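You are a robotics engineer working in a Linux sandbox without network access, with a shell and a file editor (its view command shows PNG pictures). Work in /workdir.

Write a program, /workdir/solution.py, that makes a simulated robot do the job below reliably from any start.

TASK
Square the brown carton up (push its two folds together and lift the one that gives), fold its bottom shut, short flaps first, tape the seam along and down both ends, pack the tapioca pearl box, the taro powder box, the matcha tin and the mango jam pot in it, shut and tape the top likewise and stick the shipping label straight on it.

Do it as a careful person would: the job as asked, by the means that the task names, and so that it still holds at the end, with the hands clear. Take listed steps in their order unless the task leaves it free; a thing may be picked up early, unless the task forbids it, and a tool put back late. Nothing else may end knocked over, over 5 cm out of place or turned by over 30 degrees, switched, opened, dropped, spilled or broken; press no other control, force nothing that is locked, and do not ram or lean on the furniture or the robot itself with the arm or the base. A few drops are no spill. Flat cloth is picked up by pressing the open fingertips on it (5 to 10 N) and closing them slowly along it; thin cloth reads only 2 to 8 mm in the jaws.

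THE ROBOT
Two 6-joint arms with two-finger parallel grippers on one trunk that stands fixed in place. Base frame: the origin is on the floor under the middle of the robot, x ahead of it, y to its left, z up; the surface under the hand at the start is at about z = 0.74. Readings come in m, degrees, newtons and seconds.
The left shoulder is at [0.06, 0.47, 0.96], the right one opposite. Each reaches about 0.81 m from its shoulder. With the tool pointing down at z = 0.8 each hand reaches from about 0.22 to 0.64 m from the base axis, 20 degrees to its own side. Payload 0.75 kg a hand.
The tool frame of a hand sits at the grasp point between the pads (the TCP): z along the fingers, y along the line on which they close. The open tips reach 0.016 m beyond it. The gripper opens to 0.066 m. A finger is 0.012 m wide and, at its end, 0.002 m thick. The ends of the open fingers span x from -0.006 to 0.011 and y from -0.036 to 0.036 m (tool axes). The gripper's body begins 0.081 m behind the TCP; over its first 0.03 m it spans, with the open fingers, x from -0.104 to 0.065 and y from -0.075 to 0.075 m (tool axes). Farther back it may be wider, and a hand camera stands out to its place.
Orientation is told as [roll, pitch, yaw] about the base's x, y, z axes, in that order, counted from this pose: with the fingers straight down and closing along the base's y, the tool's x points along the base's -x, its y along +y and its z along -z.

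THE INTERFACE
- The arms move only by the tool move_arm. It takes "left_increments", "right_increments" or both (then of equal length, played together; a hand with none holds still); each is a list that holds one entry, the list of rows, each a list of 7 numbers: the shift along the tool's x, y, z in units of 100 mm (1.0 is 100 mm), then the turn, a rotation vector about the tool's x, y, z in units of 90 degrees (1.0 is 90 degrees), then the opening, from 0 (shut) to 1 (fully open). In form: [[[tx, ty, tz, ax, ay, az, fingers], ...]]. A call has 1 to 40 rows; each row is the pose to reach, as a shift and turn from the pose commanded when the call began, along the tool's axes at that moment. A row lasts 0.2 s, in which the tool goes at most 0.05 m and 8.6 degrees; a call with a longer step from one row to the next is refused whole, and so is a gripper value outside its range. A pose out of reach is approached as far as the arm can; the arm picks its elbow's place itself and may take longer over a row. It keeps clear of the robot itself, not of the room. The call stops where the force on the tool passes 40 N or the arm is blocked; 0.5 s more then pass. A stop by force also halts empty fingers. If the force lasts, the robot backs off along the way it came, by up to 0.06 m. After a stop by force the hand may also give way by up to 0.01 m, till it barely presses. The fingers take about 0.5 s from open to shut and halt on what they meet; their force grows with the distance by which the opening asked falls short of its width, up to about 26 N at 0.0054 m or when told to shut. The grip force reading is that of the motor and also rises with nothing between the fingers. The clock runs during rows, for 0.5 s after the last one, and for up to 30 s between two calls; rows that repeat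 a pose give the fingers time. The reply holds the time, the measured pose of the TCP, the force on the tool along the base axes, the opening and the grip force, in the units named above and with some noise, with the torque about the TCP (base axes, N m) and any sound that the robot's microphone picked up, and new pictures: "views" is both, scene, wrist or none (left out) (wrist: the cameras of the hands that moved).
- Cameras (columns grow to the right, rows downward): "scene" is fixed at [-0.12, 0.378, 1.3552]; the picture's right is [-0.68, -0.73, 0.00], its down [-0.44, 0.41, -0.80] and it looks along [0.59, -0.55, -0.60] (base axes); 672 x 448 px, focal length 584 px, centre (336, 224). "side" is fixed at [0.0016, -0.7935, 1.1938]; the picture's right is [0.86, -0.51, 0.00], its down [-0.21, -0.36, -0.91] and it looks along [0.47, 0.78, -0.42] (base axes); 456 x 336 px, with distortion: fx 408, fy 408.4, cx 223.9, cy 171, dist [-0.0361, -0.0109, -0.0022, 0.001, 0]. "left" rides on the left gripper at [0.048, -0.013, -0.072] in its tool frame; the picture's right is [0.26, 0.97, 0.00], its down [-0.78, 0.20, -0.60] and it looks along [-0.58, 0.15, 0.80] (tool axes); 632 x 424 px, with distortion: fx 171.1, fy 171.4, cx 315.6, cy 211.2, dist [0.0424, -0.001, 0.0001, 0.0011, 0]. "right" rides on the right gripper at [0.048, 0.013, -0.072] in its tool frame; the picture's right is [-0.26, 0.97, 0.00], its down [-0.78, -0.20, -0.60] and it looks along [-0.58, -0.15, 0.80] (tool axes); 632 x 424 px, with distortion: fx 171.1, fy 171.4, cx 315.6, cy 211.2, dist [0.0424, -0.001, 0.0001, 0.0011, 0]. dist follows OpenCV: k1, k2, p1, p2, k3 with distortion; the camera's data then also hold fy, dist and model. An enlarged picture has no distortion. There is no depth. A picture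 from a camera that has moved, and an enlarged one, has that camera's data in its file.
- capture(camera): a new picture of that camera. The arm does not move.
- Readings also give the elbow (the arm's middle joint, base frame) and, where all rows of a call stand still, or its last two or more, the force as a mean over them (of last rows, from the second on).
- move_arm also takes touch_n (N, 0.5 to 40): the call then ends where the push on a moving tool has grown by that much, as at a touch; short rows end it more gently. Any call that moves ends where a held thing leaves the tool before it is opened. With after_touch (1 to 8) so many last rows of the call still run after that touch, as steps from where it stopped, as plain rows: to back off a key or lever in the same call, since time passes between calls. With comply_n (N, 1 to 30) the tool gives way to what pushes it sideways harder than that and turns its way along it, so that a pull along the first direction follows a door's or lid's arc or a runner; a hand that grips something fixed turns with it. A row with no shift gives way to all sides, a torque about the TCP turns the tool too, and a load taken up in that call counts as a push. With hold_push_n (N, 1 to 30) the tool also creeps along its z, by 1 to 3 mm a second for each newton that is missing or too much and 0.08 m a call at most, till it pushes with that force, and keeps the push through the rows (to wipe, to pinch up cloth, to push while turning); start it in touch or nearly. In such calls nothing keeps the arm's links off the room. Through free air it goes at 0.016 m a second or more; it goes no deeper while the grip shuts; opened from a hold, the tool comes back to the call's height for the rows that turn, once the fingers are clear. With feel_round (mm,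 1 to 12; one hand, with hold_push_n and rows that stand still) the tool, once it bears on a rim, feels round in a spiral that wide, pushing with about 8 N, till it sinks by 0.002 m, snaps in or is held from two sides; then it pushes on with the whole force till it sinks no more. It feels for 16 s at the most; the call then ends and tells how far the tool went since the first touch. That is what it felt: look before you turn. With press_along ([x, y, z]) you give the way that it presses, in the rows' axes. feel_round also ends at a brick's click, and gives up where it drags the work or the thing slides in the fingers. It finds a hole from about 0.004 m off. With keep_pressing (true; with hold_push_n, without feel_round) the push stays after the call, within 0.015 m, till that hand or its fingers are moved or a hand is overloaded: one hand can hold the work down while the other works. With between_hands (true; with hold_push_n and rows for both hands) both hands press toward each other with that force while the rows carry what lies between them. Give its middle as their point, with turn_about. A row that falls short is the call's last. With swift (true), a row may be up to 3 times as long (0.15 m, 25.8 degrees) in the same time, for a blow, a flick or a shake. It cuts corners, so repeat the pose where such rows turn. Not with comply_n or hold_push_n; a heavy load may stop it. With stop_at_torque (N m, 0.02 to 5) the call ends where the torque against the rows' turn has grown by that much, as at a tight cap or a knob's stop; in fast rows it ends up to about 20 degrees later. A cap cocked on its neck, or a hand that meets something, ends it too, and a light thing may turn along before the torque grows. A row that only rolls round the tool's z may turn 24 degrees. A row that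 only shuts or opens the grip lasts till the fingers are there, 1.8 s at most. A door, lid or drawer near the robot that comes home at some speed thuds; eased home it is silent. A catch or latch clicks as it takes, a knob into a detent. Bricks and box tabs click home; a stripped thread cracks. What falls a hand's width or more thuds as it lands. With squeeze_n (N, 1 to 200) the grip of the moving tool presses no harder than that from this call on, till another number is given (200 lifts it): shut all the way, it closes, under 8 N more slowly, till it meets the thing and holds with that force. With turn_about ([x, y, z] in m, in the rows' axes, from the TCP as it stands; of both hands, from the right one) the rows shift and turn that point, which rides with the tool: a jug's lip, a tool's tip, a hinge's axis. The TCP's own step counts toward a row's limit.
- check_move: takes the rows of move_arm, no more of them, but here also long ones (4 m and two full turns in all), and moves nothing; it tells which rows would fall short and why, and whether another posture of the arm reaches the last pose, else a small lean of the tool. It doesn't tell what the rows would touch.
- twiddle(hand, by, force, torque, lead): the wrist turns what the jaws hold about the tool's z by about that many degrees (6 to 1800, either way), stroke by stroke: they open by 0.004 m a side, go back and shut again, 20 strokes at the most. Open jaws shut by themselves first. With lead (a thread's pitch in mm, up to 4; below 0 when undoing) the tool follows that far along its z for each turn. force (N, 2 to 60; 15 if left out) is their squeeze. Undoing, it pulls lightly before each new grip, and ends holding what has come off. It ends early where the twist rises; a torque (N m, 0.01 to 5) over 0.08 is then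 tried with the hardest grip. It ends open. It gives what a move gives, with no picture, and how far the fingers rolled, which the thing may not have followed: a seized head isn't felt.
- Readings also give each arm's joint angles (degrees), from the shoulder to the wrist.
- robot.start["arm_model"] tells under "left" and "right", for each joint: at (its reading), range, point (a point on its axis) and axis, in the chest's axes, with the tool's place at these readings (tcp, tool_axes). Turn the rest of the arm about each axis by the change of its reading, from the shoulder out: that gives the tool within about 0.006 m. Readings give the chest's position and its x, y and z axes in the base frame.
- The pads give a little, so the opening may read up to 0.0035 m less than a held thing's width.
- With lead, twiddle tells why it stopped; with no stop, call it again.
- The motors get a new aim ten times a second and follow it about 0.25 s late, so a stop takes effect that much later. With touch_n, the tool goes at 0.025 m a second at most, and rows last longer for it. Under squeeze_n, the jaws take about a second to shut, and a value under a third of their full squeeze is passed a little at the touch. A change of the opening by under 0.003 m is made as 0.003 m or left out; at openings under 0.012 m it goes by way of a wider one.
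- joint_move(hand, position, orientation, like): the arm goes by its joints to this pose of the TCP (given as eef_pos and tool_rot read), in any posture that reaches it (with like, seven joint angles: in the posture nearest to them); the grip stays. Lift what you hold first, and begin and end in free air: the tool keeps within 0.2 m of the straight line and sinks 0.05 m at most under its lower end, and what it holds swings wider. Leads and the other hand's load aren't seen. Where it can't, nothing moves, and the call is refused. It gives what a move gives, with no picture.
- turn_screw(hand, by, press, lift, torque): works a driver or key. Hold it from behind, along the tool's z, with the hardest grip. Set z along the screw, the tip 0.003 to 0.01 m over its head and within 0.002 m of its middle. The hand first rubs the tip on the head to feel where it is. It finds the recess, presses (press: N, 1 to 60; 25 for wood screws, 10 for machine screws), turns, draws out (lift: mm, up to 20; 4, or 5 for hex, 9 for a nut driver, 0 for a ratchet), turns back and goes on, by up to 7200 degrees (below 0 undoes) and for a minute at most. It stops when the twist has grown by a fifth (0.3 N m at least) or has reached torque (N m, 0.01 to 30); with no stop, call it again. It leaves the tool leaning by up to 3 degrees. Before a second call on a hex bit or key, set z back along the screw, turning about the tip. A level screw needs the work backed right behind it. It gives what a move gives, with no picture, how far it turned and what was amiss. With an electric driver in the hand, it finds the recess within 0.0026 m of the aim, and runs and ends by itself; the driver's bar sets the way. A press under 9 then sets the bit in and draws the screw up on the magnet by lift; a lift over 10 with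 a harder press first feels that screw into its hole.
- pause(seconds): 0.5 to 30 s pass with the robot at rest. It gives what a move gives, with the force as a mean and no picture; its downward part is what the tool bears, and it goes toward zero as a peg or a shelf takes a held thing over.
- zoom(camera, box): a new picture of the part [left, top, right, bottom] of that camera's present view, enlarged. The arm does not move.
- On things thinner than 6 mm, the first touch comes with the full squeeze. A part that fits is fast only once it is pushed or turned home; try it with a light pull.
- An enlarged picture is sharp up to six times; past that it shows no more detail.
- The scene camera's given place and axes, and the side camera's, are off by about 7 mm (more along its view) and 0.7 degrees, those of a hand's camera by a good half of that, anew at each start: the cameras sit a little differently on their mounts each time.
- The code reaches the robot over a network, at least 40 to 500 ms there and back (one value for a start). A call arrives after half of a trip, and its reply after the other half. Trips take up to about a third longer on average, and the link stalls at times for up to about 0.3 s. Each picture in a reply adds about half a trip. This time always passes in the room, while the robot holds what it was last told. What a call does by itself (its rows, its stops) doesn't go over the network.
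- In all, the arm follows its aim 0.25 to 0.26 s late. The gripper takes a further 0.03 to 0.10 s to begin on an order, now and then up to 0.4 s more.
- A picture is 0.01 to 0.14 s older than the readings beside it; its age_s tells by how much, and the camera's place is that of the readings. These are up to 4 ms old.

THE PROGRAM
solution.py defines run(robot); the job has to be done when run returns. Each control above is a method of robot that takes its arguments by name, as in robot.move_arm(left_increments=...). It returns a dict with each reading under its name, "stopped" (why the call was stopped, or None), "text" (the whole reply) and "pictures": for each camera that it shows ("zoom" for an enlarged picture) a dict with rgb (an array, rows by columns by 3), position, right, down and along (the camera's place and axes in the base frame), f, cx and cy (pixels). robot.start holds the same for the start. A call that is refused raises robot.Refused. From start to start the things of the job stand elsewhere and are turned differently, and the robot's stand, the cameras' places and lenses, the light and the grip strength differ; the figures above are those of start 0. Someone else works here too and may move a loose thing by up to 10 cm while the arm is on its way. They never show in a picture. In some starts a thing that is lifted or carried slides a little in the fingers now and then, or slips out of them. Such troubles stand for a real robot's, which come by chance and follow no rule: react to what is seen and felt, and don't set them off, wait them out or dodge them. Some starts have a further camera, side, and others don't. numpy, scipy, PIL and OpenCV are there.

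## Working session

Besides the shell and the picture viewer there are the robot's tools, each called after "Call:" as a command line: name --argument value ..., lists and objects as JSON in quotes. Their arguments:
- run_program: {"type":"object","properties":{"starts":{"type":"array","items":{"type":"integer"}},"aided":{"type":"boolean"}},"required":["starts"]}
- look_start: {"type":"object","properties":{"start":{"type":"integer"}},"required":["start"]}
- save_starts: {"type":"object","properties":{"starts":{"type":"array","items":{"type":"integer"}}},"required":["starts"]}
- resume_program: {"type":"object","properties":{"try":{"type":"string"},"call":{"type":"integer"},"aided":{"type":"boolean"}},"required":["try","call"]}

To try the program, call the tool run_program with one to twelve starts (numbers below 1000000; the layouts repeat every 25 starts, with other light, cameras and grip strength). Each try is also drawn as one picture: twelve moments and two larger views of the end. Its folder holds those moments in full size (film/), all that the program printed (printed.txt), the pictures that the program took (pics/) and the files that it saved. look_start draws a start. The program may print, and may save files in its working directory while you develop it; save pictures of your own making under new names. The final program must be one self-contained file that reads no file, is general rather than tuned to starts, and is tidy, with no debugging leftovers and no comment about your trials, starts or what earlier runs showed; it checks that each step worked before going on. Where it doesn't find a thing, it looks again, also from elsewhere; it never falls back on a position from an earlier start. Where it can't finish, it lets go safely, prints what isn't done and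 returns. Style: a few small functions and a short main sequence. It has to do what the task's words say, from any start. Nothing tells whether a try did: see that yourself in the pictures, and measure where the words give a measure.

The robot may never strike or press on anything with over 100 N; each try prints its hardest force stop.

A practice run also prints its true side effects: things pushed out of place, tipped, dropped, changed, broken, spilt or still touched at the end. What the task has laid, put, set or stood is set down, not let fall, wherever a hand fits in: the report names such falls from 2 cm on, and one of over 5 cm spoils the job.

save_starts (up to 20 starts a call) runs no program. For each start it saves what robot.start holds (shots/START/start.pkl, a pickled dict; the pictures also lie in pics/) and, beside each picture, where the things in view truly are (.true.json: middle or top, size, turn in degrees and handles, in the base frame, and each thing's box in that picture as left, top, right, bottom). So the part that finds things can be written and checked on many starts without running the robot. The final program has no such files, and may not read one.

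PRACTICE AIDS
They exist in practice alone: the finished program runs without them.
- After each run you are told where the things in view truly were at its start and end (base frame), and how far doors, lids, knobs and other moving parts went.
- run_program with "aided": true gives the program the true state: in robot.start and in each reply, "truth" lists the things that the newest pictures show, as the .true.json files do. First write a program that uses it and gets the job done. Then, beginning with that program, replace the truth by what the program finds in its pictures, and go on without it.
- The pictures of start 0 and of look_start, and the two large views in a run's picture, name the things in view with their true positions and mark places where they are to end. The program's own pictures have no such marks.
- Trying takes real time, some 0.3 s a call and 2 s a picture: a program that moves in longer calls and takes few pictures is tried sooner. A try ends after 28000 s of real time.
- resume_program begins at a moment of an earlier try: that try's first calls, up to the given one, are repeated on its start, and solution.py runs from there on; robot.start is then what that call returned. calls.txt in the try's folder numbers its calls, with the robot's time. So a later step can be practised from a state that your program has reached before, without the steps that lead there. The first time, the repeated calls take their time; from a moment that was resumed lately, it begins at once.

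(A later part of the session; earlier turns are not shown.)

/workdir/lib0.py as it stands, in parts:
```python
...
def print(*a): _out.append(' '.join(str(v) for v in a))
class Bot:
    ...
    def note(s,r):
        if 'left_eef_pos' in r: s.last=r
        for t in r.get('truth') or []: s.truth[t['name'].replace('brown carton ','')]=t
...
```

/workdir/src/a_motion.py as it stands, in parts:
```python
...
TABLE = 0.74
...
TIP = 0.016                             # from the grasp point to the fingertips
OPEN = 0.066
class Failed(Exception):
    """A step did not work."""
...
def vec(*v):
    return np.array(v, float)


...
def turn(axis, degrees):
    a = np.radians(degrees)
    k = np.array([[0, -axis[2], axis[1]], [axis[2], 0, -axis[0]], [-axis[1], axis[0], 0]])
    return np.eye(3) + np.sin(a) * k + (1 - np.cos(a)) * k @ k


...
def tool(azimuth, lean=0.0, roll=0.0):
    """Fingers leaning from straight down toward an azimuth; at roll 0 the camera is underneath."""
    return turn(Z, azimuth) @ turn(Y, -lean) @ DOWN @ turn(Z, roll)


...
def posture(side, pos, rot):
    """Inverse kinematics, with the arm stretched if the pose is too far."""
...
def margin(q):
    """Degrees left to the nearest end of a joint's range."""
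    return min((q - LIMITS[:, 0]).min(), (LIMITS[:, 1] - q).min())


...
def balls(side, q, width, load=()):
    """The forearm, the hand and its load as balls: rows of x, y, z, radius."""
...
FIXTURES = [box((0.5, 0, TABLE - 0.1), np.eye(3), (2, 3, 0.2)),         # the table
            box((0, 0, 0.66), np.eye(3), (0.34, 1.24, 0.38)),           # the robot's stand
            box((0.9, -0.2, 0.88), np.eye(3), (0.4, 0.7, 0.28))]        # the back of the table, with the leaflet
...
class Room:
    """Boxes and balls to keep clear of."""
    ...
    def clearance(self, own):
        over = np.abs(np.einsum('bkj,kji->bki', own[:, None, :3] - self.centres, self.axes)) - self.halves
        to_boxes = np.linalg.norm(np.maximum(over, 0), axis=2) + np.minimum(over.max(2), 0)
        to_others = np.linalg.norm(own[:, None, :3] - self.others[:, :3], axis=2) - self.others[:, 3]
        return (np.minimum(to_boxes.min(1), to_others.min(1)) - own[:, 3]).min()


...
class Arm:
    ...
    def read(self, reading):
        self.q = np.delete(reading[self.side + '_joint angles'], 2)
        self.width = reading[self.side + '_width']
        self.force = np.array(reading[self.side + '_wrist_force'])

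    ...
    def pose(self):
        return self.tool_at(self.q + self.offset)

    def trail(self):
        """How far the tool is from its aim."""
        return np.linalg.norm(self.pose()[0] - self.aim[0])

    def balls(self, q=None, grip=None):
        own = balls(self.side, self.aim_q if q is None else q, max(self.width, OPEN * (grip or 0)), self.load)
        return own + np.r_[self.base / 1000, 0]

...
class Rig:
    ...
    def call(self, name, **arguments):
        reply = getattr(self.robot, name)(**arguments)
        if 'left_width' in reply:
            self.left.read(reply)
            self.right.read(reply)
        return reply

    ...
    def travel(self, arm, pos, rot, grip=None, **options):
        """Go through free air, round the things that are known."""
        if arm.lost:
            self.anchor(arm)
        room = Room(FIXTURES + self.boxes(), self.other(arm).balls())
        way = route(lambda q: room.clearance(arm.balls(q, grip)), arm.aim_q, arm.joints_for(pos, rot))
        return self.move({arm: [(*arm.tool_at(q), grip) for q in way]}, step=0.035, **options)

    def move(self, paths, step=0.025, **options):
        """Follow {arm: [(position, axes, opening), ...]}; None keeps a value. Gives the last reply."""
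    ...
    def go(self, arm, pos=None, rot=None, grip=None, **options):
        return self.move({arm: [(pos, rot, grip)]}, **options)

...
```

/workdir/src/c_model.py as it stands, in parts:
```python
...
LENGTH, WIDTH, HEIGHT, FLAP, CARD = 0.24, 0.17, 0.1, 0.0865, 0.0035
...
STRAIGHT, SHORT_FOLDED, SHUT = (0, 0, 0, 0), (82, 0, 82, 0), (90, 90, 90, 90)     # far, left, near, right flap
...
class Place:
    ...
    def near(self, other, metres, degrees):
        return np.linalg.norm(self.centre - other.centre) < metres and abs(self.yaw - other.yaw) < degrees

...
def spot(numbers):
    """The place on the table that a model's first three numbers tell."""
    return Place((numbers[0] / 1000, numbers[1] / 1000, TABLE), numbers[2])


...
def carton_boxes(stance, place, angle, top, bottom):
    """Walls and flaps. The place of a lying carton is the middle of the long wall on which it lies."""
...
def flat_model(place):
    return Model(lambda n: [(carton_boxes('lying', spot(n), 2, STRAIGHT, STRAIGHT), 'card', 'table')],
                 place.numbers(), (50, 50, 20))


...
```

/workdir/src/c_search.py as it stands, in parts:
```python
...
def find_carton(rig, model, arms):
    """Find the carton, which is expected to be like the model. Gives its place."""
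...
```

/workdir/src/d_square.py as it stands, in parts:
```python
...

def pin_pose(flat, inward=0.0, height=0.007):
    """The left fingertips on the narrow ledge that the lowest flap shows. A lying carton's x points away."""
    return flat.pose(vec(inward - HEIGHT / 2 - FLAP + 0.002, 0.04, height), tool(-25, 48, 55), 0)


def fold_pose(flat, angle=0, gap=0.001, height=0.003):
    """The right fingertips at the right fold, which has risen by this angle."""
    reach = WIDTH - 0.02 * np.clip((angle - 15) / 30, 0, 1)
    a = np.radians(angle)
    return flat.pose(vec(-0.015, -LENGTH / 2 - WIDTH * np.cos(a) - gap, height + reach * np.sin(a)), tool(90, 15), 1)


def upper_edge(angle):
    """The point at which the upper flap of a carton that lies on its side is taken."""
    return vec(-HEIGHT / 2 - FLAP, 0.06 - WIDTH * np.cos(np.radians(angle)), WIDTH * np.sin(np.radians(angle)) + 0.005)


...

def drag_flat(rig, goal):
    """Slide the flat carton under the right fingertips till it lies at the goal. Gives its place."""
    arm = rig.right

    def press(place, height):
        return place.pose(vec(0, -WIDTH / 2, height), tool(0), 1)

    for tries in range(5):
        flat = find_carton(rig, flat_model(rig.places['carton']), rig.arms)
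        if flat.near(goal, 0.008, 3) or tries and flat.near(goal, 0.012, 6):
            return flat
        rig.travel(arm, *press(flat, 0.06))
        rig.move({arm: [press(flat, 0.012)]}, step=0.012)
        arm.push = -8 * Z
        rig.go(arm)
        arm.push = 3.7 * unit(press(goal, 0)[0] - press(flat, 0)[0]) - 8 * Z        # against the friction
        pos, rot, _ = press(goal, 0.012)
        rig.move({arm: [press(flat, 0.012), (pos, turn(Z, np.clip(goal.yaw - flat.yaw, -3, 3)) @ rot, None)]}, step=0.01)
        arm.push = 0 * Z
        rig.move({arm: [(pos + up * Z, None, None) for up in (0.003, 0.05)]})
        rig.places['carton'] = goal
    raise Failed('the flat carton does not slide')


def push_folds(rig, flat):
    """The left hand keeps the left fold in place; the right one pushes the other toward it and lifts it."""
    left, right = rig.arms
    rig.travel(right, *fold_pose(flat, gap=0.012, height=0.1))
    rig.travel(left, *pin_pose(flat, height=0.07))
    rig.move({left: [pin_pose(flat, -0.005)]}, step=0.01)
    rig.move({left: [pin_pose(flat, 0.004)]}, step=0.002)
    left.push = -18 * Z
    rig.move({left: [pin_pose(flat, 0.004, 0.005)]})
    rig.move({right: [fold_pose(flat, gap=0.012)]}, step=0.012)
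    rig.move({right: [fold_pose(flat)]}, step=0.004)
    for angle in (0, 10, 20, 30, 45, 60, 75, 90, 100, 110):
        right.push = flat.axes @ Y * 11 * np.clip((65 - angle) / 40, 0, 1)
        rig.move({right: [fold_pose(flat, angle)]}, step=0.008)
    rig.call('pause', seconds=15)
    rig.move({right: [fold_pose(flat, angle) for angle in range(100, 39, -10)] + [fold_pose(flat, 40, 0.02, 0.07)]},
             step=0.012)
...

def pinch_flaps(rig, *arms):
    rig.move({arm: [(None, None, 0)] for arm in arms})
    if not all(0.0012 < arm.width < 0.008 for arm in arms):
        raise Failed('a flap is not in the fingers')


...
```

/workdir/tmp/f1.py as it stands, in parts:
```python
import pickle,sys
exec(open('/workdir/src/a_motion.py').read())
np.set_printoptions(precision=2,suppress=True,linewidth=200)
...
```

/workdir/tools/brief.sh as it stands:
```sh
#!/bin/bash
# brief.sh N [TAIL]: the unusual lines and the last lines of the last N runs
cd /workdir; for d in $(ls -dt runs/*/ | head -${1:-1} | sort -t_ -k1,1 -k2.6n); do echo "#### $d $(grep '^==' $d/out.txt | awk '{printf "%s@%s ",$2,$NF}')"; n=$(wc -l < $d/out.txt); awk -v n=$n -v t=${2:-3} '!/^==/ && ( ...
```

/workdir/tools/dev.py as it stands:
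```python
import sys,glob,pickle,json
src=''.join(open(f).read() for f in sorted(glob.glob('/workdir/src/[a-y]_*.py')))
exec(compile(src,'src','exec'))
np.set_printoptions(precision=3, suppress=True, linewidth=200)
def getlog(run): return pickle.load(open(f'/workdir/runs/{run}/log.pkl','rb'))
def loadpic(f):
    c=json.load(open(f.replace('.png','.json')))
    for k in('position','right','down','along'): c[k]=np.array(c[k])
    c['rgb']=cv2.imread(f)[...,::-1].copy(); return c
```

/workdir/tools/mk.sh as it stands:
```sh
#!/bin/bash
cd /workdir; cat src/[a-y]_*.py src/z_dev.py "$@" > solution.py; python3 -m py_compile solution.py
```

```bash
cd /workdir && for d in runs/0{0,1,2}*_start9; do if grep -q "lift{h}" $d/solution.py 2>/dev/null; then echo "## $d"; (cat $d/out.txt 2>/dev/null || cat $d/printed.txt) | cut -c1-150 | grep -vE "^ *$" | tail -22; fi; done | tail -70
```

```text
## runs/011_start9
[4] in r [ 0.389 -0.403  0.757] err [-1 -1 -2] [ 0.1  0.2 -0.5] F [-2.5 -0.5  1. ] w 0.066 q [  9  23 124   8  32 -88]
[9] lift0.01 l [ 0.351 -0.025  0.782] err [-39 -49  16] [-4.  -1.5 -4.4] F [ 2.1 -2.7 -2.4] w 0.066 q [ 55  47  73  16  46 -50]
[9] lift0.01 r [ 0.382 -0.366  0.758] err [-8 36 -1] [ 1.  -0.   3.6] F [-1.9  0.3  0.5] w 0.066 q [ 15  23 124  10  32 -88]
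     bbf=0 btf=0 bw=178 fbf=0 ftf=0 lbf=0 ltf=0 lw=2 rbf=-0 rtf=-0 rw=2 | C [0.376, -0.07, 0.742] -88.0 0
[10] lift0.02 l [ 0.352 -0.026  0.792] err [-38 -49  16] [-4.3 -1.9 -4.3] F [ 3.4 -3.6 -2.3] w 0.066 q [ 55  46  73  16  46 -49]
[10] lift0.02 r [ 0.382 -0.366  0.757] err [-8 36 -2] [1.  0.1 3.6] F [-1.6 -0.9  1.9] w 0.066 q [ 15  24 124  10  32 -88]
     bbf=0 btf=0 bw=178 fbf=0 ftf=0 lbf=0 ltf=0 lw=2 rbf=-0 rtf=-0 rw=2 | C [0.375, -0.07, 0.742] -88.0 0
[11] lift0.04 l [ 0.349 -0.025  0.809] err [-41 -47  12] [-3.9 -1.3 -4.6] F [-0.2 -1.  -3.3] w 0.066 q [ 55  44  72  16  49 -49]
[11] lift0.04 r [ 0.383 -0.366  0.758] err [-7 36 -1] [ 1.  -0.   3.6] F [-2.  -0.8  0.9] w 0.066 q [ 15  24 124  10  32 -88]
     bbf=0 btf=0 bw=178 fbf=0 ftf=0 lbf=0 ltf=0 lw=2 rbf=-0 rtf=-0 rw=2 | C [0.375, -0.07, 0.742] -88.0 0
[12] lift0.06 l [ 0.349 -0.027  0.829] err [-41 -46  12] [-4.  -1.2 -4.5] F [ 1.1 -1.  -2.6] w 0.066 q [ 56  42  71  16  52 -48]
[12] lift0.06 r [ 0.383 -0.366  0.758] err [-7 36 -1] [ 1.  -0.   3.6] F [-1.   0.   0.9] w 0.066 q [ 15  24 124  10  32 -88]
     bbf=0 btf=0 bw=178 fbf=0 ftf=0 lbf=0 ltf=0 lw=2 rbf=-0 rtf=-0 rw=2 | C [0.375, -0.07, 0.742] -88.0 0
[13] lift0.09 l [ 0.347 -0.032  0.859] err [-43 -46  13] [-3.9 -1.1 -4.6] F [ 1.8 -3.7 -2. ] w 0.066 q [ 56  41  68  15  57 -46]
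[13] lift0.09 r [ 0.383 -0.366  0.758] err [-7 36 -1] [ 1.  -0.   3.6] F [-1.8 -0.1 -0.2] w 0.066 q [ 15  24 124  10  32 -88]
     bbf=0 btf=0 bw=178 fbf=0 ftf=0 lbf=0 ltf=0 lw=2 rbf=-0 rtf=-0 rw=2 | C [0.375, -0.07, 0.742] -88.0 0
[14] lift0.12 l [ 0.344 -0.038  0.888] err [-46 -44  11] [-3.9 -1.  -4.7] F [-0.1 -1.4 -3.4] w 0.066 q [ 57  40  64  14  61 -44]
[14] lift0.12 r [ 0.383 -0.366  0.758] err [-7 37 -1] [ 1.1 -0.   3.5] F [-1.   0.2  0.8] w 0.066 q [ 15  24 124  10  32 -88]
     bbf=0 btf=0 bw=178 fbf=0 ftf=0 lbf=0 ltf=0 lw=2 rbf=-0 rtf=-0 rw=2 | C [0.375, -0.07, 0.742] -88.0 0
[15] lift0.15 l [ 0.343 -0.05   0.924] err [-47 -45  17] [-4.8 -1.1 -5.1] F [-3.2  5.7 -0.9] w 0.066 q [ 57  40  58  14  67 -43]
[15] lift0.15 r [ 0.384 -0.366  0.758] err [-6 37 -1] [ 1.1 -0.1  3.5] F [-0.3 -0.5  0.9] w 0.066 q [ 15  24 124  10  32 -88]
     bbf=0 btf=0 bw=178 fbf=0 ftf=0 lbf=0 ltf=0 lw=2 rbf=-0 rtf=-0 rw=2 | C [0.375, -0.07, 0.742] -88.0 0
## runs/012_start9
     bbf=0 btf=0 bw=178 fbf=0 ftf=0 lbf=0 ltf=0 lw=2 rbf=-0 rtf=-0 rw=2 | C [0.389, -0.102, 0.742] -90.0 0
[11] f20 l [ 0.39  -0.003  0.769] err [ 0  2 -2] [0.5 0.1 0.1] F [-2.5 24.2  6.5] w 0.0661 q [  48   46   81   37   35 -160]
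[11] f20 r [ 0.39  -0.397  0.757] err [ 0  5 -2] [ 0.2 -0.1  0.2] F [ -0.2 -18.6   3.1] w 0.066 q [ 11  24 124   4  32 -84]
     bbf=0 btf=0 bw=178 fbf=0 ftf=0 lbf=0 ltf=0 lw=2 rbf=-0 rtf=-0 rw=2 | C [0.389, -0.102, 0.742] -90.0 0
[13] lift0.005 l [ 0.39  -0.003  0.768] err [ 0  2 -3] [0.5 0.2 0.2] F [-3.7 25.8  8.5] w 0.0661 q [  48   46   81   37   35 -160]
[13] lift0.005 r [ 0.391 -0.397  0.766] err [1 5 2] [ 0.3 -0.3  0.4] F [  3.6 -19.4  -2.9] w 0.066 q [ 11  22 124   4  33 -84]
     bbf=0 btf=0 bw=178 fbf=0 ftf=0 lbf=0 ltf=0 lw=2 rbf=-0 rtf=0 rw=2 | C [0.389, -0.102, 0.744] -90.0 1
[14] lift0.01 l [ 0.39  -0.003  0.768] err [ 0  2 -3] [0.5 0.2 0.2] F [-3.5 24.5  8.1] w 0.0661 q [  48   46   81   37   35 -160]
[14] lift0.01 r [ 0.391 -0.396  0.771] err [1 5 2] [ 0.4 -0.4  0.4] F [  1.9 -18.   -3.3] w 0.066 q [ 11  21 124   4  34 -84]
     bbf=0 btf=0 bw=178 fbf=0 ftf=0 lbf=0 ltf=0 lw=2 rbf=-0 rtf=0 rw=2 | C [0.389, -0.102, 0.746] -90.0 2
[15] lift0.02 l [ 0.39  -0.003  0.768] err [ 0  2 -3] [0.5 0.2 0.2] F [-1.6 23.1  6.2] w 0.0661 q [  48   46   81   37   35 -160]
[15] lift0.02 r [ 0.39  -0.396  0.78 ] err [0 5 1] [ 0.5 -0.2  0.3] F [ -0.6 -17.5  -3. ] w 0.066 q [ 11  20 124   4  36 -84]
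     bbf=0 btf=0 bw=178 fbf=0 ftf=0 lbf=0 ltf=0 lw=2 rbf=-0 rtf=0 rw=2 | C [0.389, -0.102, 0.749] -90.0 3
[16] lift0.03 l [ 0.391 -0.003  0.769] err [ 1  1 -2] [0.5 0.1 0.2] F [-1.4 22.   7.3] w 0.0661 q [  48   46   80   37   35 -160]
[16] lift0.03 r [ 0.392 -0.394  0.791] err [2 5 2] [ 0.4 -0.4  0.5] F [  1.1 -18.5  -3. ] w 0.066 q [ 11  18 123   4  38 -83]
     bbf=0 btf=0 bw=178 fbf=0 ftf=0 lbf=0 ltf=0 lw=2 rbf=-0 rtf=0 rw=2 | C [0.389, -0.102, 0.752] -89.0 5
[17] lift0.04 l [ 0.391 -0.004  0.769] err [ 1  1 -2] [0.4 0.  0.2] F [-1.3 20.1  4.8] w 0.0661 q [  48   46   80   37   35 -160]
[17] lift0.04 r [ 0.391 -0.394  0.801] err [1 3 2] [ 0.3 -0.4  0.4] F [ -0.4 -17.4  -1.6] w 0.066 q [ 12  16 123   3  39 -82]
     bbf=0 btf=0 bw=178 fbf=0 ftf=0 lbf=0 ltf=0 lw=2 rbf=-0 rtf=0 rw=2 | C [0.389, -0.102, 0.755] -90.0 6
[18] lift0.06 l [ 0.391 -0.004  0.769] err [ 1  1 -2] [0.4 0.  0.2] F [-1.9 23.7  7.4] w 0.0661 q [  48   46   80   37   35 -160]
[18] lift0.06 r [ 0.391 -0.39   0.821] err [1 0 2] [ 0.1 -0.4  0.4] F [ -0.5 -21.2  -0.4] w 0.066 q [ 12  14 122   3  43 -81]
     bbf=0 btf=0 bw=178 fbf=0 ftf=0 lbf=0 ltf=0 lw=2 rbf=-0 rtf=0 rw=2 | C [0.389, -0.101, 0.761] -90.0 9
```

```bash
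cd /workdir && cat > tmp/z2.py <<'E'
exec(open('/workdir/tools/dev.py').read())
flats=[spot(n) for n in((460,-190,-15),(440,-160,0),(450,-190,-3))]
def swept(flat): return [b for a in range(15,111,8) for b in carton_boxes('lying',flat,a,STRAIGHT,STRAIGHT)[3:]+carton_boxes('lying',flat,a,STRAIGHT,STRAIGHT)[:3] if b[0][2]>TABLE+.005]
rooms=[Room(swept(f)) for f in flats]
for y in(.04,0,-.03):
  for az,lean,roll in[(-25,48,55)]+list(product((-15,-30,-45),(40,46),(90,-90))):
    s=''
    for f,room in zip(flats,rooms):
        q=posture('left',*f.pose(vec(-.134,y,.006),tool(az,lean,roll))[:2]); b=balls('left',q,0)
        body=np.vstack([b[:7],b[13:]])
        s+=f' | m{margin(q):3.0f} st{Room(FIXTURES[1:2]).clearance(b)*1e3:4.0f} tb{Room(FIXTURES[:1]).clearance(body)*1e3:3.0f} c{room.clearance(body)*1e3:3.0f}'
    print(y,az,lean,roll,s)
for lean in(40,45,50):
  for roll in(90,-90):
    rot=tool(90,lean,roll); up=rot[:,1]*np.sign(rot[2,1])
    print(lean,roll,[[round(margin(posture('right',*f.pose(vec(-.015,-.12-.17*np.cos(a),.16*np.sin(a))+up*.033,rot)[:2]))) for a in np.radians([0,45,90,110])] for f in flats], rot[:,0].round(1))
E
python3 tmp/z2.py
```

```text
0.04 -25 48 55  | m 15 st  23 tb 14 c  2 | m 11 st  -5 tb 14 c  2 | m  8 st   1 tb 14 c  2
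0.04 -15 40 90  | m 12 st  29 tb 22 c -3 | m  7 st   6 tb 22 c -3 | m  1 st  16 tb 22 c -3
0.04 -15 40 -90  | m  9 st  40 tb 22 c -3 | m -3 st   6 tb 22 c -3 | m  1 st  19 tb 22 c -3
0.04 -15 46 90  | m 12 st  19 tb 11 c  8 | m  7 st  -8 tb 11 c  8 | m  2 st   6 tb 11 c  8
0.04 -15 46 -90  | m -4 st  19 tb 11 c  8 | m  1 st  -8 tb 11 c  8 | m -3 st   6 tb 11 c  8
0.04 -30 40 90  | m 16 st  24 tb 22 c -5 | m 13 st  -6 tb 22 c -5 | m  9 st   5 tb 22 c -5
0.04 -30 40 -90  | m 16 st  55 tb 22 c -6 | m  4 st  16 tb 22 c -6 | m  9 st  29 tb 22 c -6
0.04 -30 46 90  | m 14 st  17 tb 11 c  5 | m 13 st -14 tb 11 c  5 | m 10 st  -3 tb 11 c  5
0.04 -30 46 -90  | m -2 st  36 tb 11 c  4 | m  0 st   3 tb 11 c  4 | m -1 st   9 tb 11 c  4
0.04 -45 40 90  | m  8 st  26 tb 22 c-15 | m 17 st -11 tb 22 c-15 | m 13 st   1 tb 22 c-15
0.04 -45 40 -90  | m  8 st  76 tb 22 c-23 | m 16 st  31 tb 22 c-23 | m 13 st  43 tb 22 c-23
0.04 -45 46 90  | m -0 st  22 tb 11 c-10 | m 16 st -18 tb 11 c-10 | m 14 st  -5 tb 11 c-10
0.04 -45 46 -90  | m -0 st  64 tb 11 c-14 | m -1 st  13 tb 11 c-14 | m  6 st  24 tb 11 c-14
0 -25 48 55  | m  9 st  15 tb 14 c  2 | m  2 st  -5 tb 14 c  2 | m -4 st   1 tb 14 c  2
0 -15 40 90  | m  4 st  19 tb 22 c -5 | m-13 st   6 tb 22 c -4 | m-13 st  10 tb 23 c  2
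0 -15 40 -90  | m  4 st  33 tb 22 c -5 | m-13 st   6 tb 22 c -4 | m-13 st  14 tb 23 c  2
0 -15 46 90  | m  5 st  11 tb 11 c  7 | m -8 st  -8 tb 11 c  7 | m-15 st   2 tb 12 c 11
0 -15 46 -90  | m  4 st  13 tb 11 c  7 | m -8 st  -8 tb 11 c  7 | m-15 st   2 tb 12 c 11
0 -30 40 90  | m  9 st  13 tb 22 c -6 | m  4 st  -6 tb 22 c -6 | m -3 st   3 tb 22 c -6
0 -30 40 -90  | m  9 st  48 tb 22 c -7 | m  4 st  16 tb 22 c -7 | m -3 st  28 tb 22 c -7
0 -30 46 90  | m 10 st   7 tb 11 c  4 | m  5 st -14 tb 11 c  4 | m -0 st  -5 tb 11 c  4
0 -30 46 -90  | m 10 st  28 tb 11 c  1 | m  2 st   3 tb 11 c  1 | m -0 st   9 tb 11 c  1
0 -45 40 90  | m 12 st  16 tb 22 c-15 | m 10 st -11 tb 22 c-15 | m  4 st  -1 tb 22 c-15
0 -45 40 -90  | m 12 st  66 tb 22 c-32 | m 10 st  31 tb 22 c-32 | m  4 st  41 tb 22 c-32
0 -45 46 90  | m  5 st  11 tb 11 c-10 | m 11 st -18 tb 11 c-10 | m  6 st  -7 tb 11 c-10
0 -45 46 -90  | m  5 st  55 tb 11 c-29 | m  8 st  13 tb 11 c-29 | m  6 st  22 tb 11 c-29
-0.03 -25 48 55  | m  3 st  10 tb 14 c  2 | m-12 st  -5 tb 14 c  2 | m-15 st   2 tb 16 c  6
-0.03 -15 40 90  | m -9 st  11 tb 22 c -6 | m-13 st   1 tb 24 c -1 | m-13 st   3 tb 26 c  8
-0.03 -15 40 -90  | m -9 st  29 tb 22 c -6 | m-13 st   1 tb 24 c -1 | m-13 st   8 tb 26 c  8
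-0.03 -15 46 90  | m -4 st   3 tb 11 c  4 | m-15 st -11 tb 13 c  9 | m-14 st  -4 tb 15 c 17
-0.03 -15 46 -90  | m -4 st   9 tb 11 c  4 | m-15 st -11 tb 13 c  9 | m-14 st  -4 tb 15 c 17
-0.03 -30 40 90  | m  2 st   6 tb 22 c -9 | m-13 st  -6 tb 22 c -9 | m-13 st  -3 tb 23 c -3
-0.03 -30 40 -90  | m  2 st  42 tb 22 c -9 | m-13 st  16 tb 22 c -9 | m-13 st  23 tb 23 c -3
-0.03 -30 46 90  | m  5 st  -1 tb 11 c  1 | m -5 st -14 tb 11 c  1 | m-15 st  -8 tb 12 c  5
-0.03 -30 46 -90  | m  5 st  23 tb 11 c  1 | m -5 st   3 tb 11 c  1 | m-15 st   8 tb 12 c  4
-0.03 -45 40 90  | m  6 st   8 tb 22 c-14 | m  2 st -11 tb 22 c-14 | m -9 st  -3 tb 22 c-14
-0.03 -45 40 -90  | m  6 st  58 tb 22 c-30 | m  2 st  31 tb 22 c-30 | m -9 st  39 tb 22 c-30
-0.03 -45 46 90  | m  8 st   4 tb 11 c-10 | m  4 st -18 tb 11 c-10 | m -2 st  -9 tb 11 c-10
-0.03 -45 46 -90  | m  8 st  48 tb 11 c-30 | m  4 st  13 tb 11 c-30 | m -2 st  21 tb 11 c-30
40 90 [[42, 48, 44, 39], [37, 54, 54, 49], [37, 55, 55, 49]] [-1.  0. -0.]
40 -90 [[42, 26, 2, -4], [37, 27, 8, 3], [37, 29, 10, 5]] [ 1. -0. -0.]
45 90 [[42, 48, 45, 39], [35, 53, 56, 50], [35, 53, 56, 50]] [-1.  0. -0.]
45 -90 [[42, 32, 10, 5], [35, 32, 15, 10], [35, 33, 16, 12]] [ 1. -0. -0.]
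50 90 [[39, 47, 47, 41], [32, 51, 57, 52], [33, 51, 58, 52]] [-1.  0. -0.]
50 -90 [[39, 38, 18, 15], [32, 36, 20, 17], [33, 37, 22, 18]] [ 1. -0. -0.]
```

```bash
cd /workdir && python3 - <<'E'
s=open('src/d_square.py').read()
a=s.index("def pin_pose("); b=s.index("def upper_edge(")
s=s[:a]+'''def pin_pose(flat, inward=0.0, height=0.007):
    """The left fingertips on the narrow ledge that the lowest flap shows. A lying carton's x points away."""
    return flat.pose(vec(inward - HEIGHT / 2 - FLAP + 0.002, 0.045, height), tool(-25, 43, 90), 0)


def fold_pose(flat, angle, depth, height=0.0):
    """The lower right finger is so deep under the right fold, which has risen by this angle."""
    rot = tool(90, 45, 90)
    fold = -LENGTH / 2 * Y + CARD * Z + turn(X, -angle) @ vec(-0.015, -WIDTH - 0.001, -CARD)
    return flat.pose(fold + turn(X, -max(angle, 45)) @ Y * depth + height * Z - OPEN / 2 * rot[:, 1], rot, 1)


'''+s[b:]
a=s.index("def drag_flat("); b=s.index("def pinch_flaps(")
s=s[:a]+'''def drag_flat(rig, goal):
    """Slide the flat carton under the right fingertips till it lies at the goal. Gives its place."""
    arm = rig.right

    def press(place, height):
        """Over the lower layer's hinge the carton turns most easily."""
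        return place.pose(vec(0, -LENGTH / 2, height), tool(0), 1)

    for tries in range(5):
        flat = find_carton(rig, flat_model(rig.places['carton']), rig.arms)
        if flat.near(goal, 0.008, 3) or tries and flat.near(goal, 0.012, 5):
            return flat
        rig.travel(arm, *press(flat, 0.06))
        rig.move({arm: [press(flat, 0.012)]}, step=0.012)
        arm.push = -14 * Z
        rig.go(arm)
        way = press(goal, 0)[0] - press(flat, 0)[0]
        arm.push = 6 * way / max(0.02, np.linalg.norm(way)) - 14 * Z        # against the friction
        pos, rot, _ = press(goal, 0.012)
        rig.move({arm: [press(flat, 0.012), (pos, turn(Z, np.clip(goal.yaw - flat.yaw, -3, 3)) @ rot, None)]}, step=0.01)
        arm.push = 0 * Z
        rig.move({arm: [(pos + up * Z, None, None) for up in (0.003, 0.05)]})
        rig.places['carton'] = goal
    raise Failed('the flat carton does not slide')


def bear_down(rig, arm, force):
    """Press on what is just below. Gives the height at which the tool comes to rest, over its aim."""
    arm.push = -force * Z
    rig.move({arm: [(None, None, None)] * 2})
    return arm.pose()[0][2] - arm.aim[0][2]


def pin_flat(rig, flat):
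    """Feel the table's height, then glide on to the ledge and under the flap above it."""
    left = rig.left
    rig.travel(left, *pin_pose(flat, -0.012, 0.07))
    rig.move({left: [pin_pose(flat, -0.012, 0.002)]}, step=0.01)
    table = 0.002 + bear_down(rig, left, 18)
    left.push = 0 * Z
    rig.move({left: [pin_pose(flat, -0.012, table + 0.012), pin_pose(flat, -0.004, table + 0.008)]}, step=0.004)
    table -= left.pose()[0][2] - left.aim[0][2]
    rig.note('pin', table)
    rig.move({left: [pin_pose(flat, 0, table + 0.007), pin_pose(flat, 0.012, table + 0.003)]}, step=0.002)
    return bear_down(rig, left, 18)


def push_folds(rig, flat):
    """The left hand keeps the left fold in place; the right one pushes the other toward it and lifts it."""
    left, right = rig.arms
    rig.travel(right, *fold_pose(flat, 0, -0.018, 0.08))
    rig.note('NOTE ledge', pin_flat(rig, flat), left.pose()[0])
    rig.move({right: [fold_pose(flat, 0, -0.018, -0.012)]}, step=0.012)
    right.push = flat.axes @ vec(0, 3, -2)
    rig.move({right: [fold_pose(flat, 2, 0.012, 0.003)]}, step=0.004)
    for angle in (10, 20, 30, 45, 60, 75, 90, 100, 110):
        right.push = flat.axes @ turn(X, -max(angle, 45)) @ Z * 3
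        rig.move({right: [fold_pose(flat, angle, 0.018)]}, step=0.008)
    rig.call('pause', seconds=15)
    right.push = 0 * Z
    rig.move({right: [fold_pose(flat, angle, 0.018) for angle in range(100, 39, -10)]
              + [fold_pose(flat, 35, -0.03), fold_pose(flat, 35, -0.05, 0.05)]}, step=0.012)
    left.push = 0 * Z
    rig.move({left: [pin_pose(flat, 0.005, 0.018), pin_pose(flat, -0.01, 0.12)]})


'''+s[b:]
open('src/d_square.py','w').write(s)
E
python3 - <<'E'
exec(open('/workdir/tools/dev.py').read())
f=spot((0,0,0)); print(tool(90,45,90)[:,1])
for a,d,h in((0,-.018,-.012),(2,.012,.003),(10,.018,0),(45,.018,0),(90,.018,0)):
    p,R,_=fold_pose(f,a,d,h); t=p+TIP*R[:,2]-TABLE*Z; print(a,(t+.033*R[:,1])*1e3,(t-.033*R[:,1])*1e3)
E
```

```text
[-0.     0.707  0.707]
0 [ -15.    -303.728    0.728] [ -15.    -350.397  -45.941]
2 [ -15.    -282.533    0.485] [ -15.    -329.202  -46.184]
10 [ -15.    -276.282   17.019] [ -15.    -322.951  -29.65 ]
45 [ -15.    -230.662  109.212] [ -15.    -277.331   62.543]
90 [ -15.  -123.5  156.5] [ -15.    -170.169  109.831]
```

```bash
cd /workdir && python3 - <<'E'
s=open('src/d_square.py').read()
s=s.replace("height * Z - OPEN / 2 * rot[:, 1], rot, 1)","height * Z + OPEN / 2 * rot[:, 1], rot, 1)")
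a=s.index("def bear_down("); b=s.index("def push_folds(")
s=s[:a]+'''def bear_down(rig, arm, force):
    """Press on what is just below. Gives the height at which the fingertips come to rest."""
    arm.push = -force * Z
    rig.move({arm: [(None, None, None)] * 2})
    return arm.tips()[2] - TABLE


def pin_flat(rig, flat):
    """Feel the table's height, then glide on to the ledge and under the flap above it."""
    left = rig.left
    rig.travel(left, *pin_pose(flat, -0.012, 0.07))
    rig.move({left: [pin_pose(flat, -0.012, 0.002)]}, step=0.01)
    table = bear_down(rig, left, 18)
    left.push = 0 * Z
    rig.move({left: [pin_pose(flat, -0.012, table + 0.012), pin_pose(flat, -0.004, table + 0.008)]}, step=0.004)
    sag = left.aim[0][2] - left.pose()[0][2]
    rig.move({left: [pin_pose(flat, 0, table + sag + 0.007), pin_pose(flat, 0.012, table + sag + 0.003)]}, step=0.002)
    rig.note('NOTE table, sag, ledge', (vec(table, sag, left.tips()[2] - TABLE - table, bear_down(rig, left, 18) - table) * 1e3).round(1))


'''+s[b:]
s=s.replace("    rig.note('NOTE ledge', pin_flat(rig, flat), left.pose()[0])\n","    pin_flat(rig, flat)\n")
open('src/d_square.py','w').write(s)
s=open('src/a_motion.py').read()
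s=s.replace("""    def trail(self):""","""    def tips(self):
        pos, rot = self.pose()
        return pos + TIP * rot[:, 2]

    def trail(self):""")
open('src/a_motion.py','w').write(s)
E
echo "def main(rig): steps(rig,0,4)" > exp/x.py; tools/mk.sh exp/x.py
```

```text
(no output)
```

Call:
run_program --starts '[0,1,5]' --aided true

```text
start 0: the program ran to its end; ended at 336 s after 136 calls; force stops 0; side effects: none; picture: runs/085_start0/film.png
truly, at the start (base frame, m): brown carton middle [0.405, -0.149, 0.742], turned -87.0 degrees; tapioca pearl box middle [0.348, 0.185, 0.76], turned 176.0 degrees; brown carton inside top [0.361, -0.152, 0.828], turned -87.0 degrees; taro powder box middle [0.477, 0.175, 0.758], turned 81.0 degrees; matcha tin middle [0.469, 0.061, 0.76], turned -174.0 degrees; mango jam pot middle [0.37, 0.072, 0.76], turned -117.0 degrees; shipping label middle [0.625, 0.129, 0.815], turned -71.0 degrees; brown carton left wall middle [0.403, -0.114, 0.749], turned to 2.0 degrees (shut 90.0, open 0.0); brown carton front bottom flap middle [0.312, -0.155, 0.742], turned to 0.0 degrees (shut 90.0, open 0.0); brown carton left bottom flap middle [0.313, -0.119, 0.749], turned to 0.0 degrees (shut 90.0, open 0.0); brown carton back wall middle [0.415, -0.319, 0.752], turned to 178.0 degrees (shut 90.0, open 0.0); brown carton back bottom flap middle [0.322, -0.324, 0.752], turned to 0.0 degrees (shut 90.0, open 0.0); brown carton left top flap middle [0.493, -0.109, 0.749], turned to 0.0 degrees (shut 90.0, open 0.0); brown carton front top flap middle [0.499, -0.144, 0.742], turned to 0.0 degrees (shut 90.0, open 0.0); brown carton right wall middle [0.417, -0.354, 0.745], turned to 2.0 degrees (shut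 90.0, open 0.0); brown carton right bottom flap middle [0.327, -0.359, 0.745], turned to -0.0 degrees (shut 90.0, open 0.0)
truly, at the end (base frame, m): brown carton middle [0.409, -0.093, 0.876], turned 145.0 degrees; tapioca pearl box middle [0.348, 0.185, 0.76], turned 176.0 degrees; brown carton inside top [0.359, -0.164, 0.921], turned 145.0 degrees; taro powder box middle [0.477, 0.175, 0.758], turned 81.0 degrees; matcha tin middle [0.469, 0.061, 0.76], turned -174.0 degrees; mango jam pot middle [0.37, 0.072, 0.76], turned -117.0 degrees; shipping label middle [0.625, 0.129, 0.815], turned -71.0 degrees; brown carton back bottom flap middle [0.303, -0.229, 0.97], turned to 1.4 degrees (shut 90.0, open 0.0); brown carton left bottom flap middle [0.455, -0.232, 0.966], turned to 0.2 degrees (shut 90.0, open 0.0); brown carton back wall middle [0.302, -0.23, 0.876], turned to 92.7 degrees (shut 90.0, open 0.0); brown carton left wall middle [0.455, -0.232, 0.876], turned to 87.3 degrees (shut 90.0, open 0.0); brown carton back top flap middle [0.302, -0.229, 0.783], turned to 0.9 degrees (shut 90.0, open 0.0); brown carton front bottom flap middle [0.409, -0.092, 0.97], turned to -1.4 degrees (shut 90.0, open 0.0); brown carton left top flap middle [0.455, -0.232, 0.787], turned to 0.0 degrees (shut 90.0, open 0.0); brown carton right bottom flap middle [0.255, -0.09, 0.966], turned to -1.3 degrees (shut 90.0, open 0.0); red tape gun middle [0.461, -0.627, 0.769], turned 0.0 degrees
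truly, parts that move: brown carton left wall turns from 90 (shut) to 0 (open) degrees: 2 at the start, 2 to 135 on the way, 87.3 at the end; brown carton front bottom flap turns from 90 (shut) to 0 (open) degrees: 0 at the start, -2.5 to 2.4 on the way, -1.4 at the end; brown carton left bottom flap turns from 90 (shut) to 0 (open) degrees: 0 at the start, 0 to 0.2 on the way, 0.2 at the end; brown carton back wall turns from 90 (shut) to 0 (open) degrees: 178 at the start, 45 to 178 on the way, 92.7 at the end; brown carton back bottom flap turns from 90 (shut) to 0 (open) degrees: 0 at the start, -2.8 to 1.6 on the way, 1.4 at the end; brown carton left top flap turns from 90 (shut) to 0 (open) degrees: 0 at the start, 0 to 0 on the way, 0 at the end; brown carton front top flap turns from 90 (shut) to 0 (open) degrees: 0 at the start, 0 to 0.6 on the way, 0.6 at the end; brown carton right wall turns from 90 (shut) to 0 (open) degrees: 2 at the start, 2 to 135 on the way, 87.3 at the end

start 1: the program ran to its end; ended at 252 s after 112 calls; force stops 0; side effects: none; picture: runs/085_start1/film.png
truly, at the start (base frame, m): brown carton middle [0.435, -0.125, 0.742], turned -62.0 degrees; tapioca pearl box middle [0.321, 0.245, 0.76], turned -9.0 degrees; brown carton inside top [0.395, -0.146, 0.828], turned -62.0 degrees; taro powder box middle [0.352, 0.101, 0.758], turned 67.0 degrees; matcha tin middle [0.465, 0.144, 0.76], turned 144.0 degrees; mango jam pot middle [0.601, 0.278, 0.76], turned 63.0 degrees; shipping label middle [0.59, 0.153, 0.815], turned -123.0 degrees; label feeder middle [0.611, 0.139, 0.777], turned -123.0 degrees; brown carton left bottom flap middle [0.339, -0.136, 0.749], turned to 0.0 degrees (shut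 90.0, open 0.0); brown carton front bottom flap middle [0.352, -0.169, 0.742], turned to 0.0 degrees (shut 90.0, open 0.0); brown carton left wall middle [0.418, -0.094, 0.749], turned to 2.0 degrees (shut 90.0, open 0.0); brown carton left top flap middle [0.498, -0.051, 0.749], turned to 0.0 degrees (shut 90.0, open 0.0); brown carton front top flap middle [0.518, -0.08, 0.742], turned to 0.0 degrees (shut 90.0, open 0.0); brown carton back bottom flap middle [0.432, -0.319, 0.752], turned to 0.0 degrees (shut 90.0, open 0.0); brown carton back wall middle [0.515, -0.274, 0.752], turned to 178.0 degrees (shut 90.0, open 0.0); brown carton right bottom flap middle [0.452, -0.348, 0.745], turned to -0.0 degrees (shut 90.0, open 0.0)
truly, at the end (base frame, m): brown carton middle [0.411, -0.192, 0.742], turned -72.0 degrees; tapioca pearl box middle [0.321, 0.245, 0.76], turned -9.0 degrees; brown carton inside top [0.368, -0.206, 0.828], turned -72.0 degrees; taro powder box middle [0.352, 0.101, 0.758], turned 67.0 degrees; matcha tin middle [0.465, 0.144, 0.76], turned 144.0 degrees; mango jam pot middle [0.601, 0.278, 0.76], turned 63.0 degrees; shipping label middle [0.59, 0.153, 0.815], turned -123.0 degrees; brown carton back wall middle [0.464, -0.353, 0.752], turned to 178.0 degrees (shut 90.0, open 0.0); brown carton back bottom flap middle [0.375, -0.382, 0.752], turned to 0.0 degrees (shut 90.0, open 0.0); brown carton back top flap middle [0.553, -0.324, 0.752], turned to 0.0 degrees (shut 90.0, open 0.0); brown carton front bottom flap middle [0.322, -0.221, 0.742], turned to 0.1 degrees (shut 90.0, open 0.0); brown carton right top flap middle [0.56, -0.358, 0.745], turned to -0.0 degrees (shut 90.0, open 0.0); brown carton left wall middle [0.4, -0.158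, 0.749], turned to 2.0 degrees (shut 90.0, open 0.0); brown carton front top flap middle [0.5, -0.162, 0.742], turned to 0.1 degrees (shut 90.0, open 0.0); brown carton left bottom flap middle [0.314, -0.187, 0.749], turned to 0.0 degrees (shut 90.0, open 0.0); brown carton left top flap middle [0.485, -0.13, 0.749], turned to 0.0 degrees (shut 90.0, open 0.0)
truly, parts that move: brown carton left bottom flap turns from 90 (shut) to 0 (open) degrees: 0 at the start, 0 to 0 on the way, 0 at the end; brown carton front bottom flap turns from 90 (shut) to 0 (open) degrees: 0 at the start, 0 to 0.1 on the way, 0.1 at the end; brown carton left wall turns from 90 (shut) to 0 (open) degrees: 2 at the start, 2 to 2 on the way, 2 at the end; brown carton left top flap turns from 90 (shut) to 0 (open) degrees: 0 at the start, 0 to 0 on the way, 0 at the end; brown carton front top flap turns from 90 (shut) to 0 (open) degrees: 0 at the start, 0 to 0.1 on the way, 0.1 at the end; brown carton back bottom flap turns from 90 (shut) to 0 (open) degrees: 0 at the start, 0 to 0 on the way, 0 at the end; brown carton back wall turns from 90 (shut) to 0 (open) degrees: 178 at the start, 178 to 178 on the way, 178 at the end; brown carton right bottom flap turns from 90 (shut) to 0 (open) degrees: -0 at the start, -0 to -0 on the way, -0 at the end

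start 5: the program ran to its end; ended at 171 s after 72 calls; force stops 0; side effects: none; picture: runs/085_start5/film.png
truly, at the start (base frame, m): brown carton middle [0.414, -0.086, 0.742], turned -77.0 degrees; tapioca pearl box middle [0.298, 0.167, 0.76], turned -92.0 degrees; brown carton inside top [0.371, -0.096, 0.828], turned -77.0 degrees; taro powder box middle [0.33, 0.341, 0.758], turned 78.0 degrees; matcha tin middle [0.393, 0.105, 0.76], turned 157.0 degrees; mango jam pot middle [0.487, 0.375, 0.76], turned 149.0 degrees; shipping label middle [0.547, 0.207, 0.815], turned -83.0 degrees; brown carton left bottom flap middle [0.318, -0.072, 0.749], turned to 0.0 degrees (shut 90.0, open 0.0); brown carton front bottom flap middle [0.323, -0.107, 0.742], turned to 0.0 degrees (shut 90.0, open 0.0); brown carton left wall middle [0.406, -0.052, 0.749], turned to 2.0 degrees (shut 90.0, open 0.0); label feeder middle [0.573, 0.21, 0.777], turned -83.0 degrees; brown carton back bottom flap middle [0.361, -0.273, 0.752], turned to 0.0 degrees (shut 90.0, open 0.0); brown carton left top flap middle [0.494, -0.031, 0.749], turned to 0.0 degrees (shut 90.0, open 0.0); brown carton front top flap middle [0.505, -0.065, 0.742], turned to 0.0 degrees (shut 90.0, open 0.0); brown carton back wall middle [0.452, -0.251, 0.752], turned to 178.0 degrees (shut 90.0, open 0.0); brown carton right bottom flap middle [0.372, -0.306, 0.745], turned to -0.0 degrees (shut 90.0, open 0.0)
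truly, at the end (base frame, m): brown carton middle [0.453, -0.142, 0.742], turned -86.0 degrees; tapioca pearl box middle [0.298, 0.167, 0.76], turned -92.0 degrees; brown carton inside top [0.409, -0.145, 0.828], turned -86.0 degrees; taro powder box middle [0.33, 0.341, 0.758], turned 78.0 degrees; matcha tin middle [0.393, 0.105, 0.76], turned 157.0 degrees; mango jam pot middle [0.487, 0.375, 0.76], turned 149.0 degrees; shipping label middle [0.547, 0.207, 0.815], turned -83.0 degrees; brown carton left bottom flap middle [0.361, -0.113, 0.749], turned to 0.0 degrees (shut 90.0, open 0.0); brown carton front bottom flap middle [0.36, -0.148, 0.742], turned to 0.1 degrees (shut 90.0, open 0.0); brown carton right wall middle [0.467, -0.347, 0.745], turned to 2.0 degrees (shut 90.0, open 0.0); brown carton right bottom flap middle [0.377, -0.353, 0.745], turned to -0.0 degrees (shut 90.0, open 0.0); brown carton back wall middle [0.464, -0.312, 0.752], turned to 178.0 degrees (shut 90.0, open 0.0); brown carton left wall middle [0.451, -0.107, 0.749], turned to 2.0 degrees (shut 90.0, open 0.0); brown carton right top flap middle [0.556, -0.341, 0.745], turned to -0.0 degrees (shut 90.0, open 0.0); brown carton back bottom flap middle [0.371, -0.318, 0.752], turned to 0.0 degrees (shut 90.0, open 0.0); brown carton back top flap middle [0.558, -0.305, 0.752], turned to 0.0 degrees (shut 90.0, open 0.0)
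truly, parts that move: brown carton left bottom flap turns from 90 (shut) to 0 (open) degrees: 0 at the start, 0 to 0 on the way, 0 at the end; brown carton front bottom flap turns from 90 (shut) to 0 (open) degrees: 0 at the start, 0 to 0.1 on the way, 0.1 at the end; brown carton left wall turns from 90 (shut) to 0 (open) degrees: 2 at the start, 2 to 2 on the way, 2 at the end; brown carton back bottom flap turns from 90 (shut) to 0 (open) degrees: 0 at the start, 0 to 0 on the way, 0 at the end; brown carton left top flap turns from 90 (shut) to 0 (open) degrees: 0 at the start, 0 to 0 on the way, 0 at the end; brown carton front top flap turns from 90 (shut) to 0 (open) degrees: 0 at the start, 0 to 0.1 on the way, 0.1 at the end; brown carton back wall turns from 90 (shut) to 0 (open) degrees: 178 at the start, 178 to 178 on the way, 178 at the end; brown carton right bottom flap turns from 90 (shut) to 0 (open) degrees: -0 at the start, -0 to -0 on the way, -0 at the end
```

```bash
cd /workdir && tools/brief.sh 3 8
```

```text
#### runs/085_start0/ 0@0 1@41 2@51 3@89 4@103 end@136 
[68] carton 464 -185 -17 sh 0.96 e -4 3 0  
[75] NOTE table, sag, ledge [1.  1.3 3.9 2.6]
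[95] carton 472 -184 -21 52 sh 0.89 e -4 5 0 rw=52 
[109] carton 365 -146 -35 67 sh 0.96 e -6 3 0 rw=66 
[136] carton 351 -159 -35 88 sh 0.99 e -5 3 0 rw=87 
#### runs/085_start1/ 0@0 1@47 2@57 
[57] goal [ 460. -190.  -15.]
[63] carton 433 -126 28 sh 0.99 e -2 -1 0  
[74] carton 410 -193 18 sh 0.94 e -1 0 -1  
[85] carton 410 -193 18 sh 0.93 e -1 0 -1  
[96] carton 409 -193 18 sh 0.98 e -2 -1 0  
[107] carton 409 -193 18 sh 0.96 e -2 -1 0  
FAIL Failed('the flat carton does not slide') open_carton:1471 > drag_flat:887
#### runs/085_start5/ 0@0 1@41 2@51 
[51] tape g 371 -646 1 sh 0.78 e -8 -6 0  
[51] goal [ 440. -140.    6.]
[57] carton 410 -89 13 sh 0.99 e -4 -3 0  
[68] carton 449 -146 3 sh 0.98 e -4 -4 -1  
[71] TEXT left hand out of reach, approached as far as the arm can: row 1 (row 1: the arm would meet the robot's body; short by 0.008 m and 0.0 degrees)
[72] TEXT left hand out of reach, approached as far as the arm can: row 1 (row 1: the arm would meet the robot's body; short by 0.034 m and 3.0 degrees)
FAIL Failed('a pose is out of reach') open_carton:1472 > push_folds:914 > pin_flat:902 > bear_down:893 > move:335 > judge:347
```

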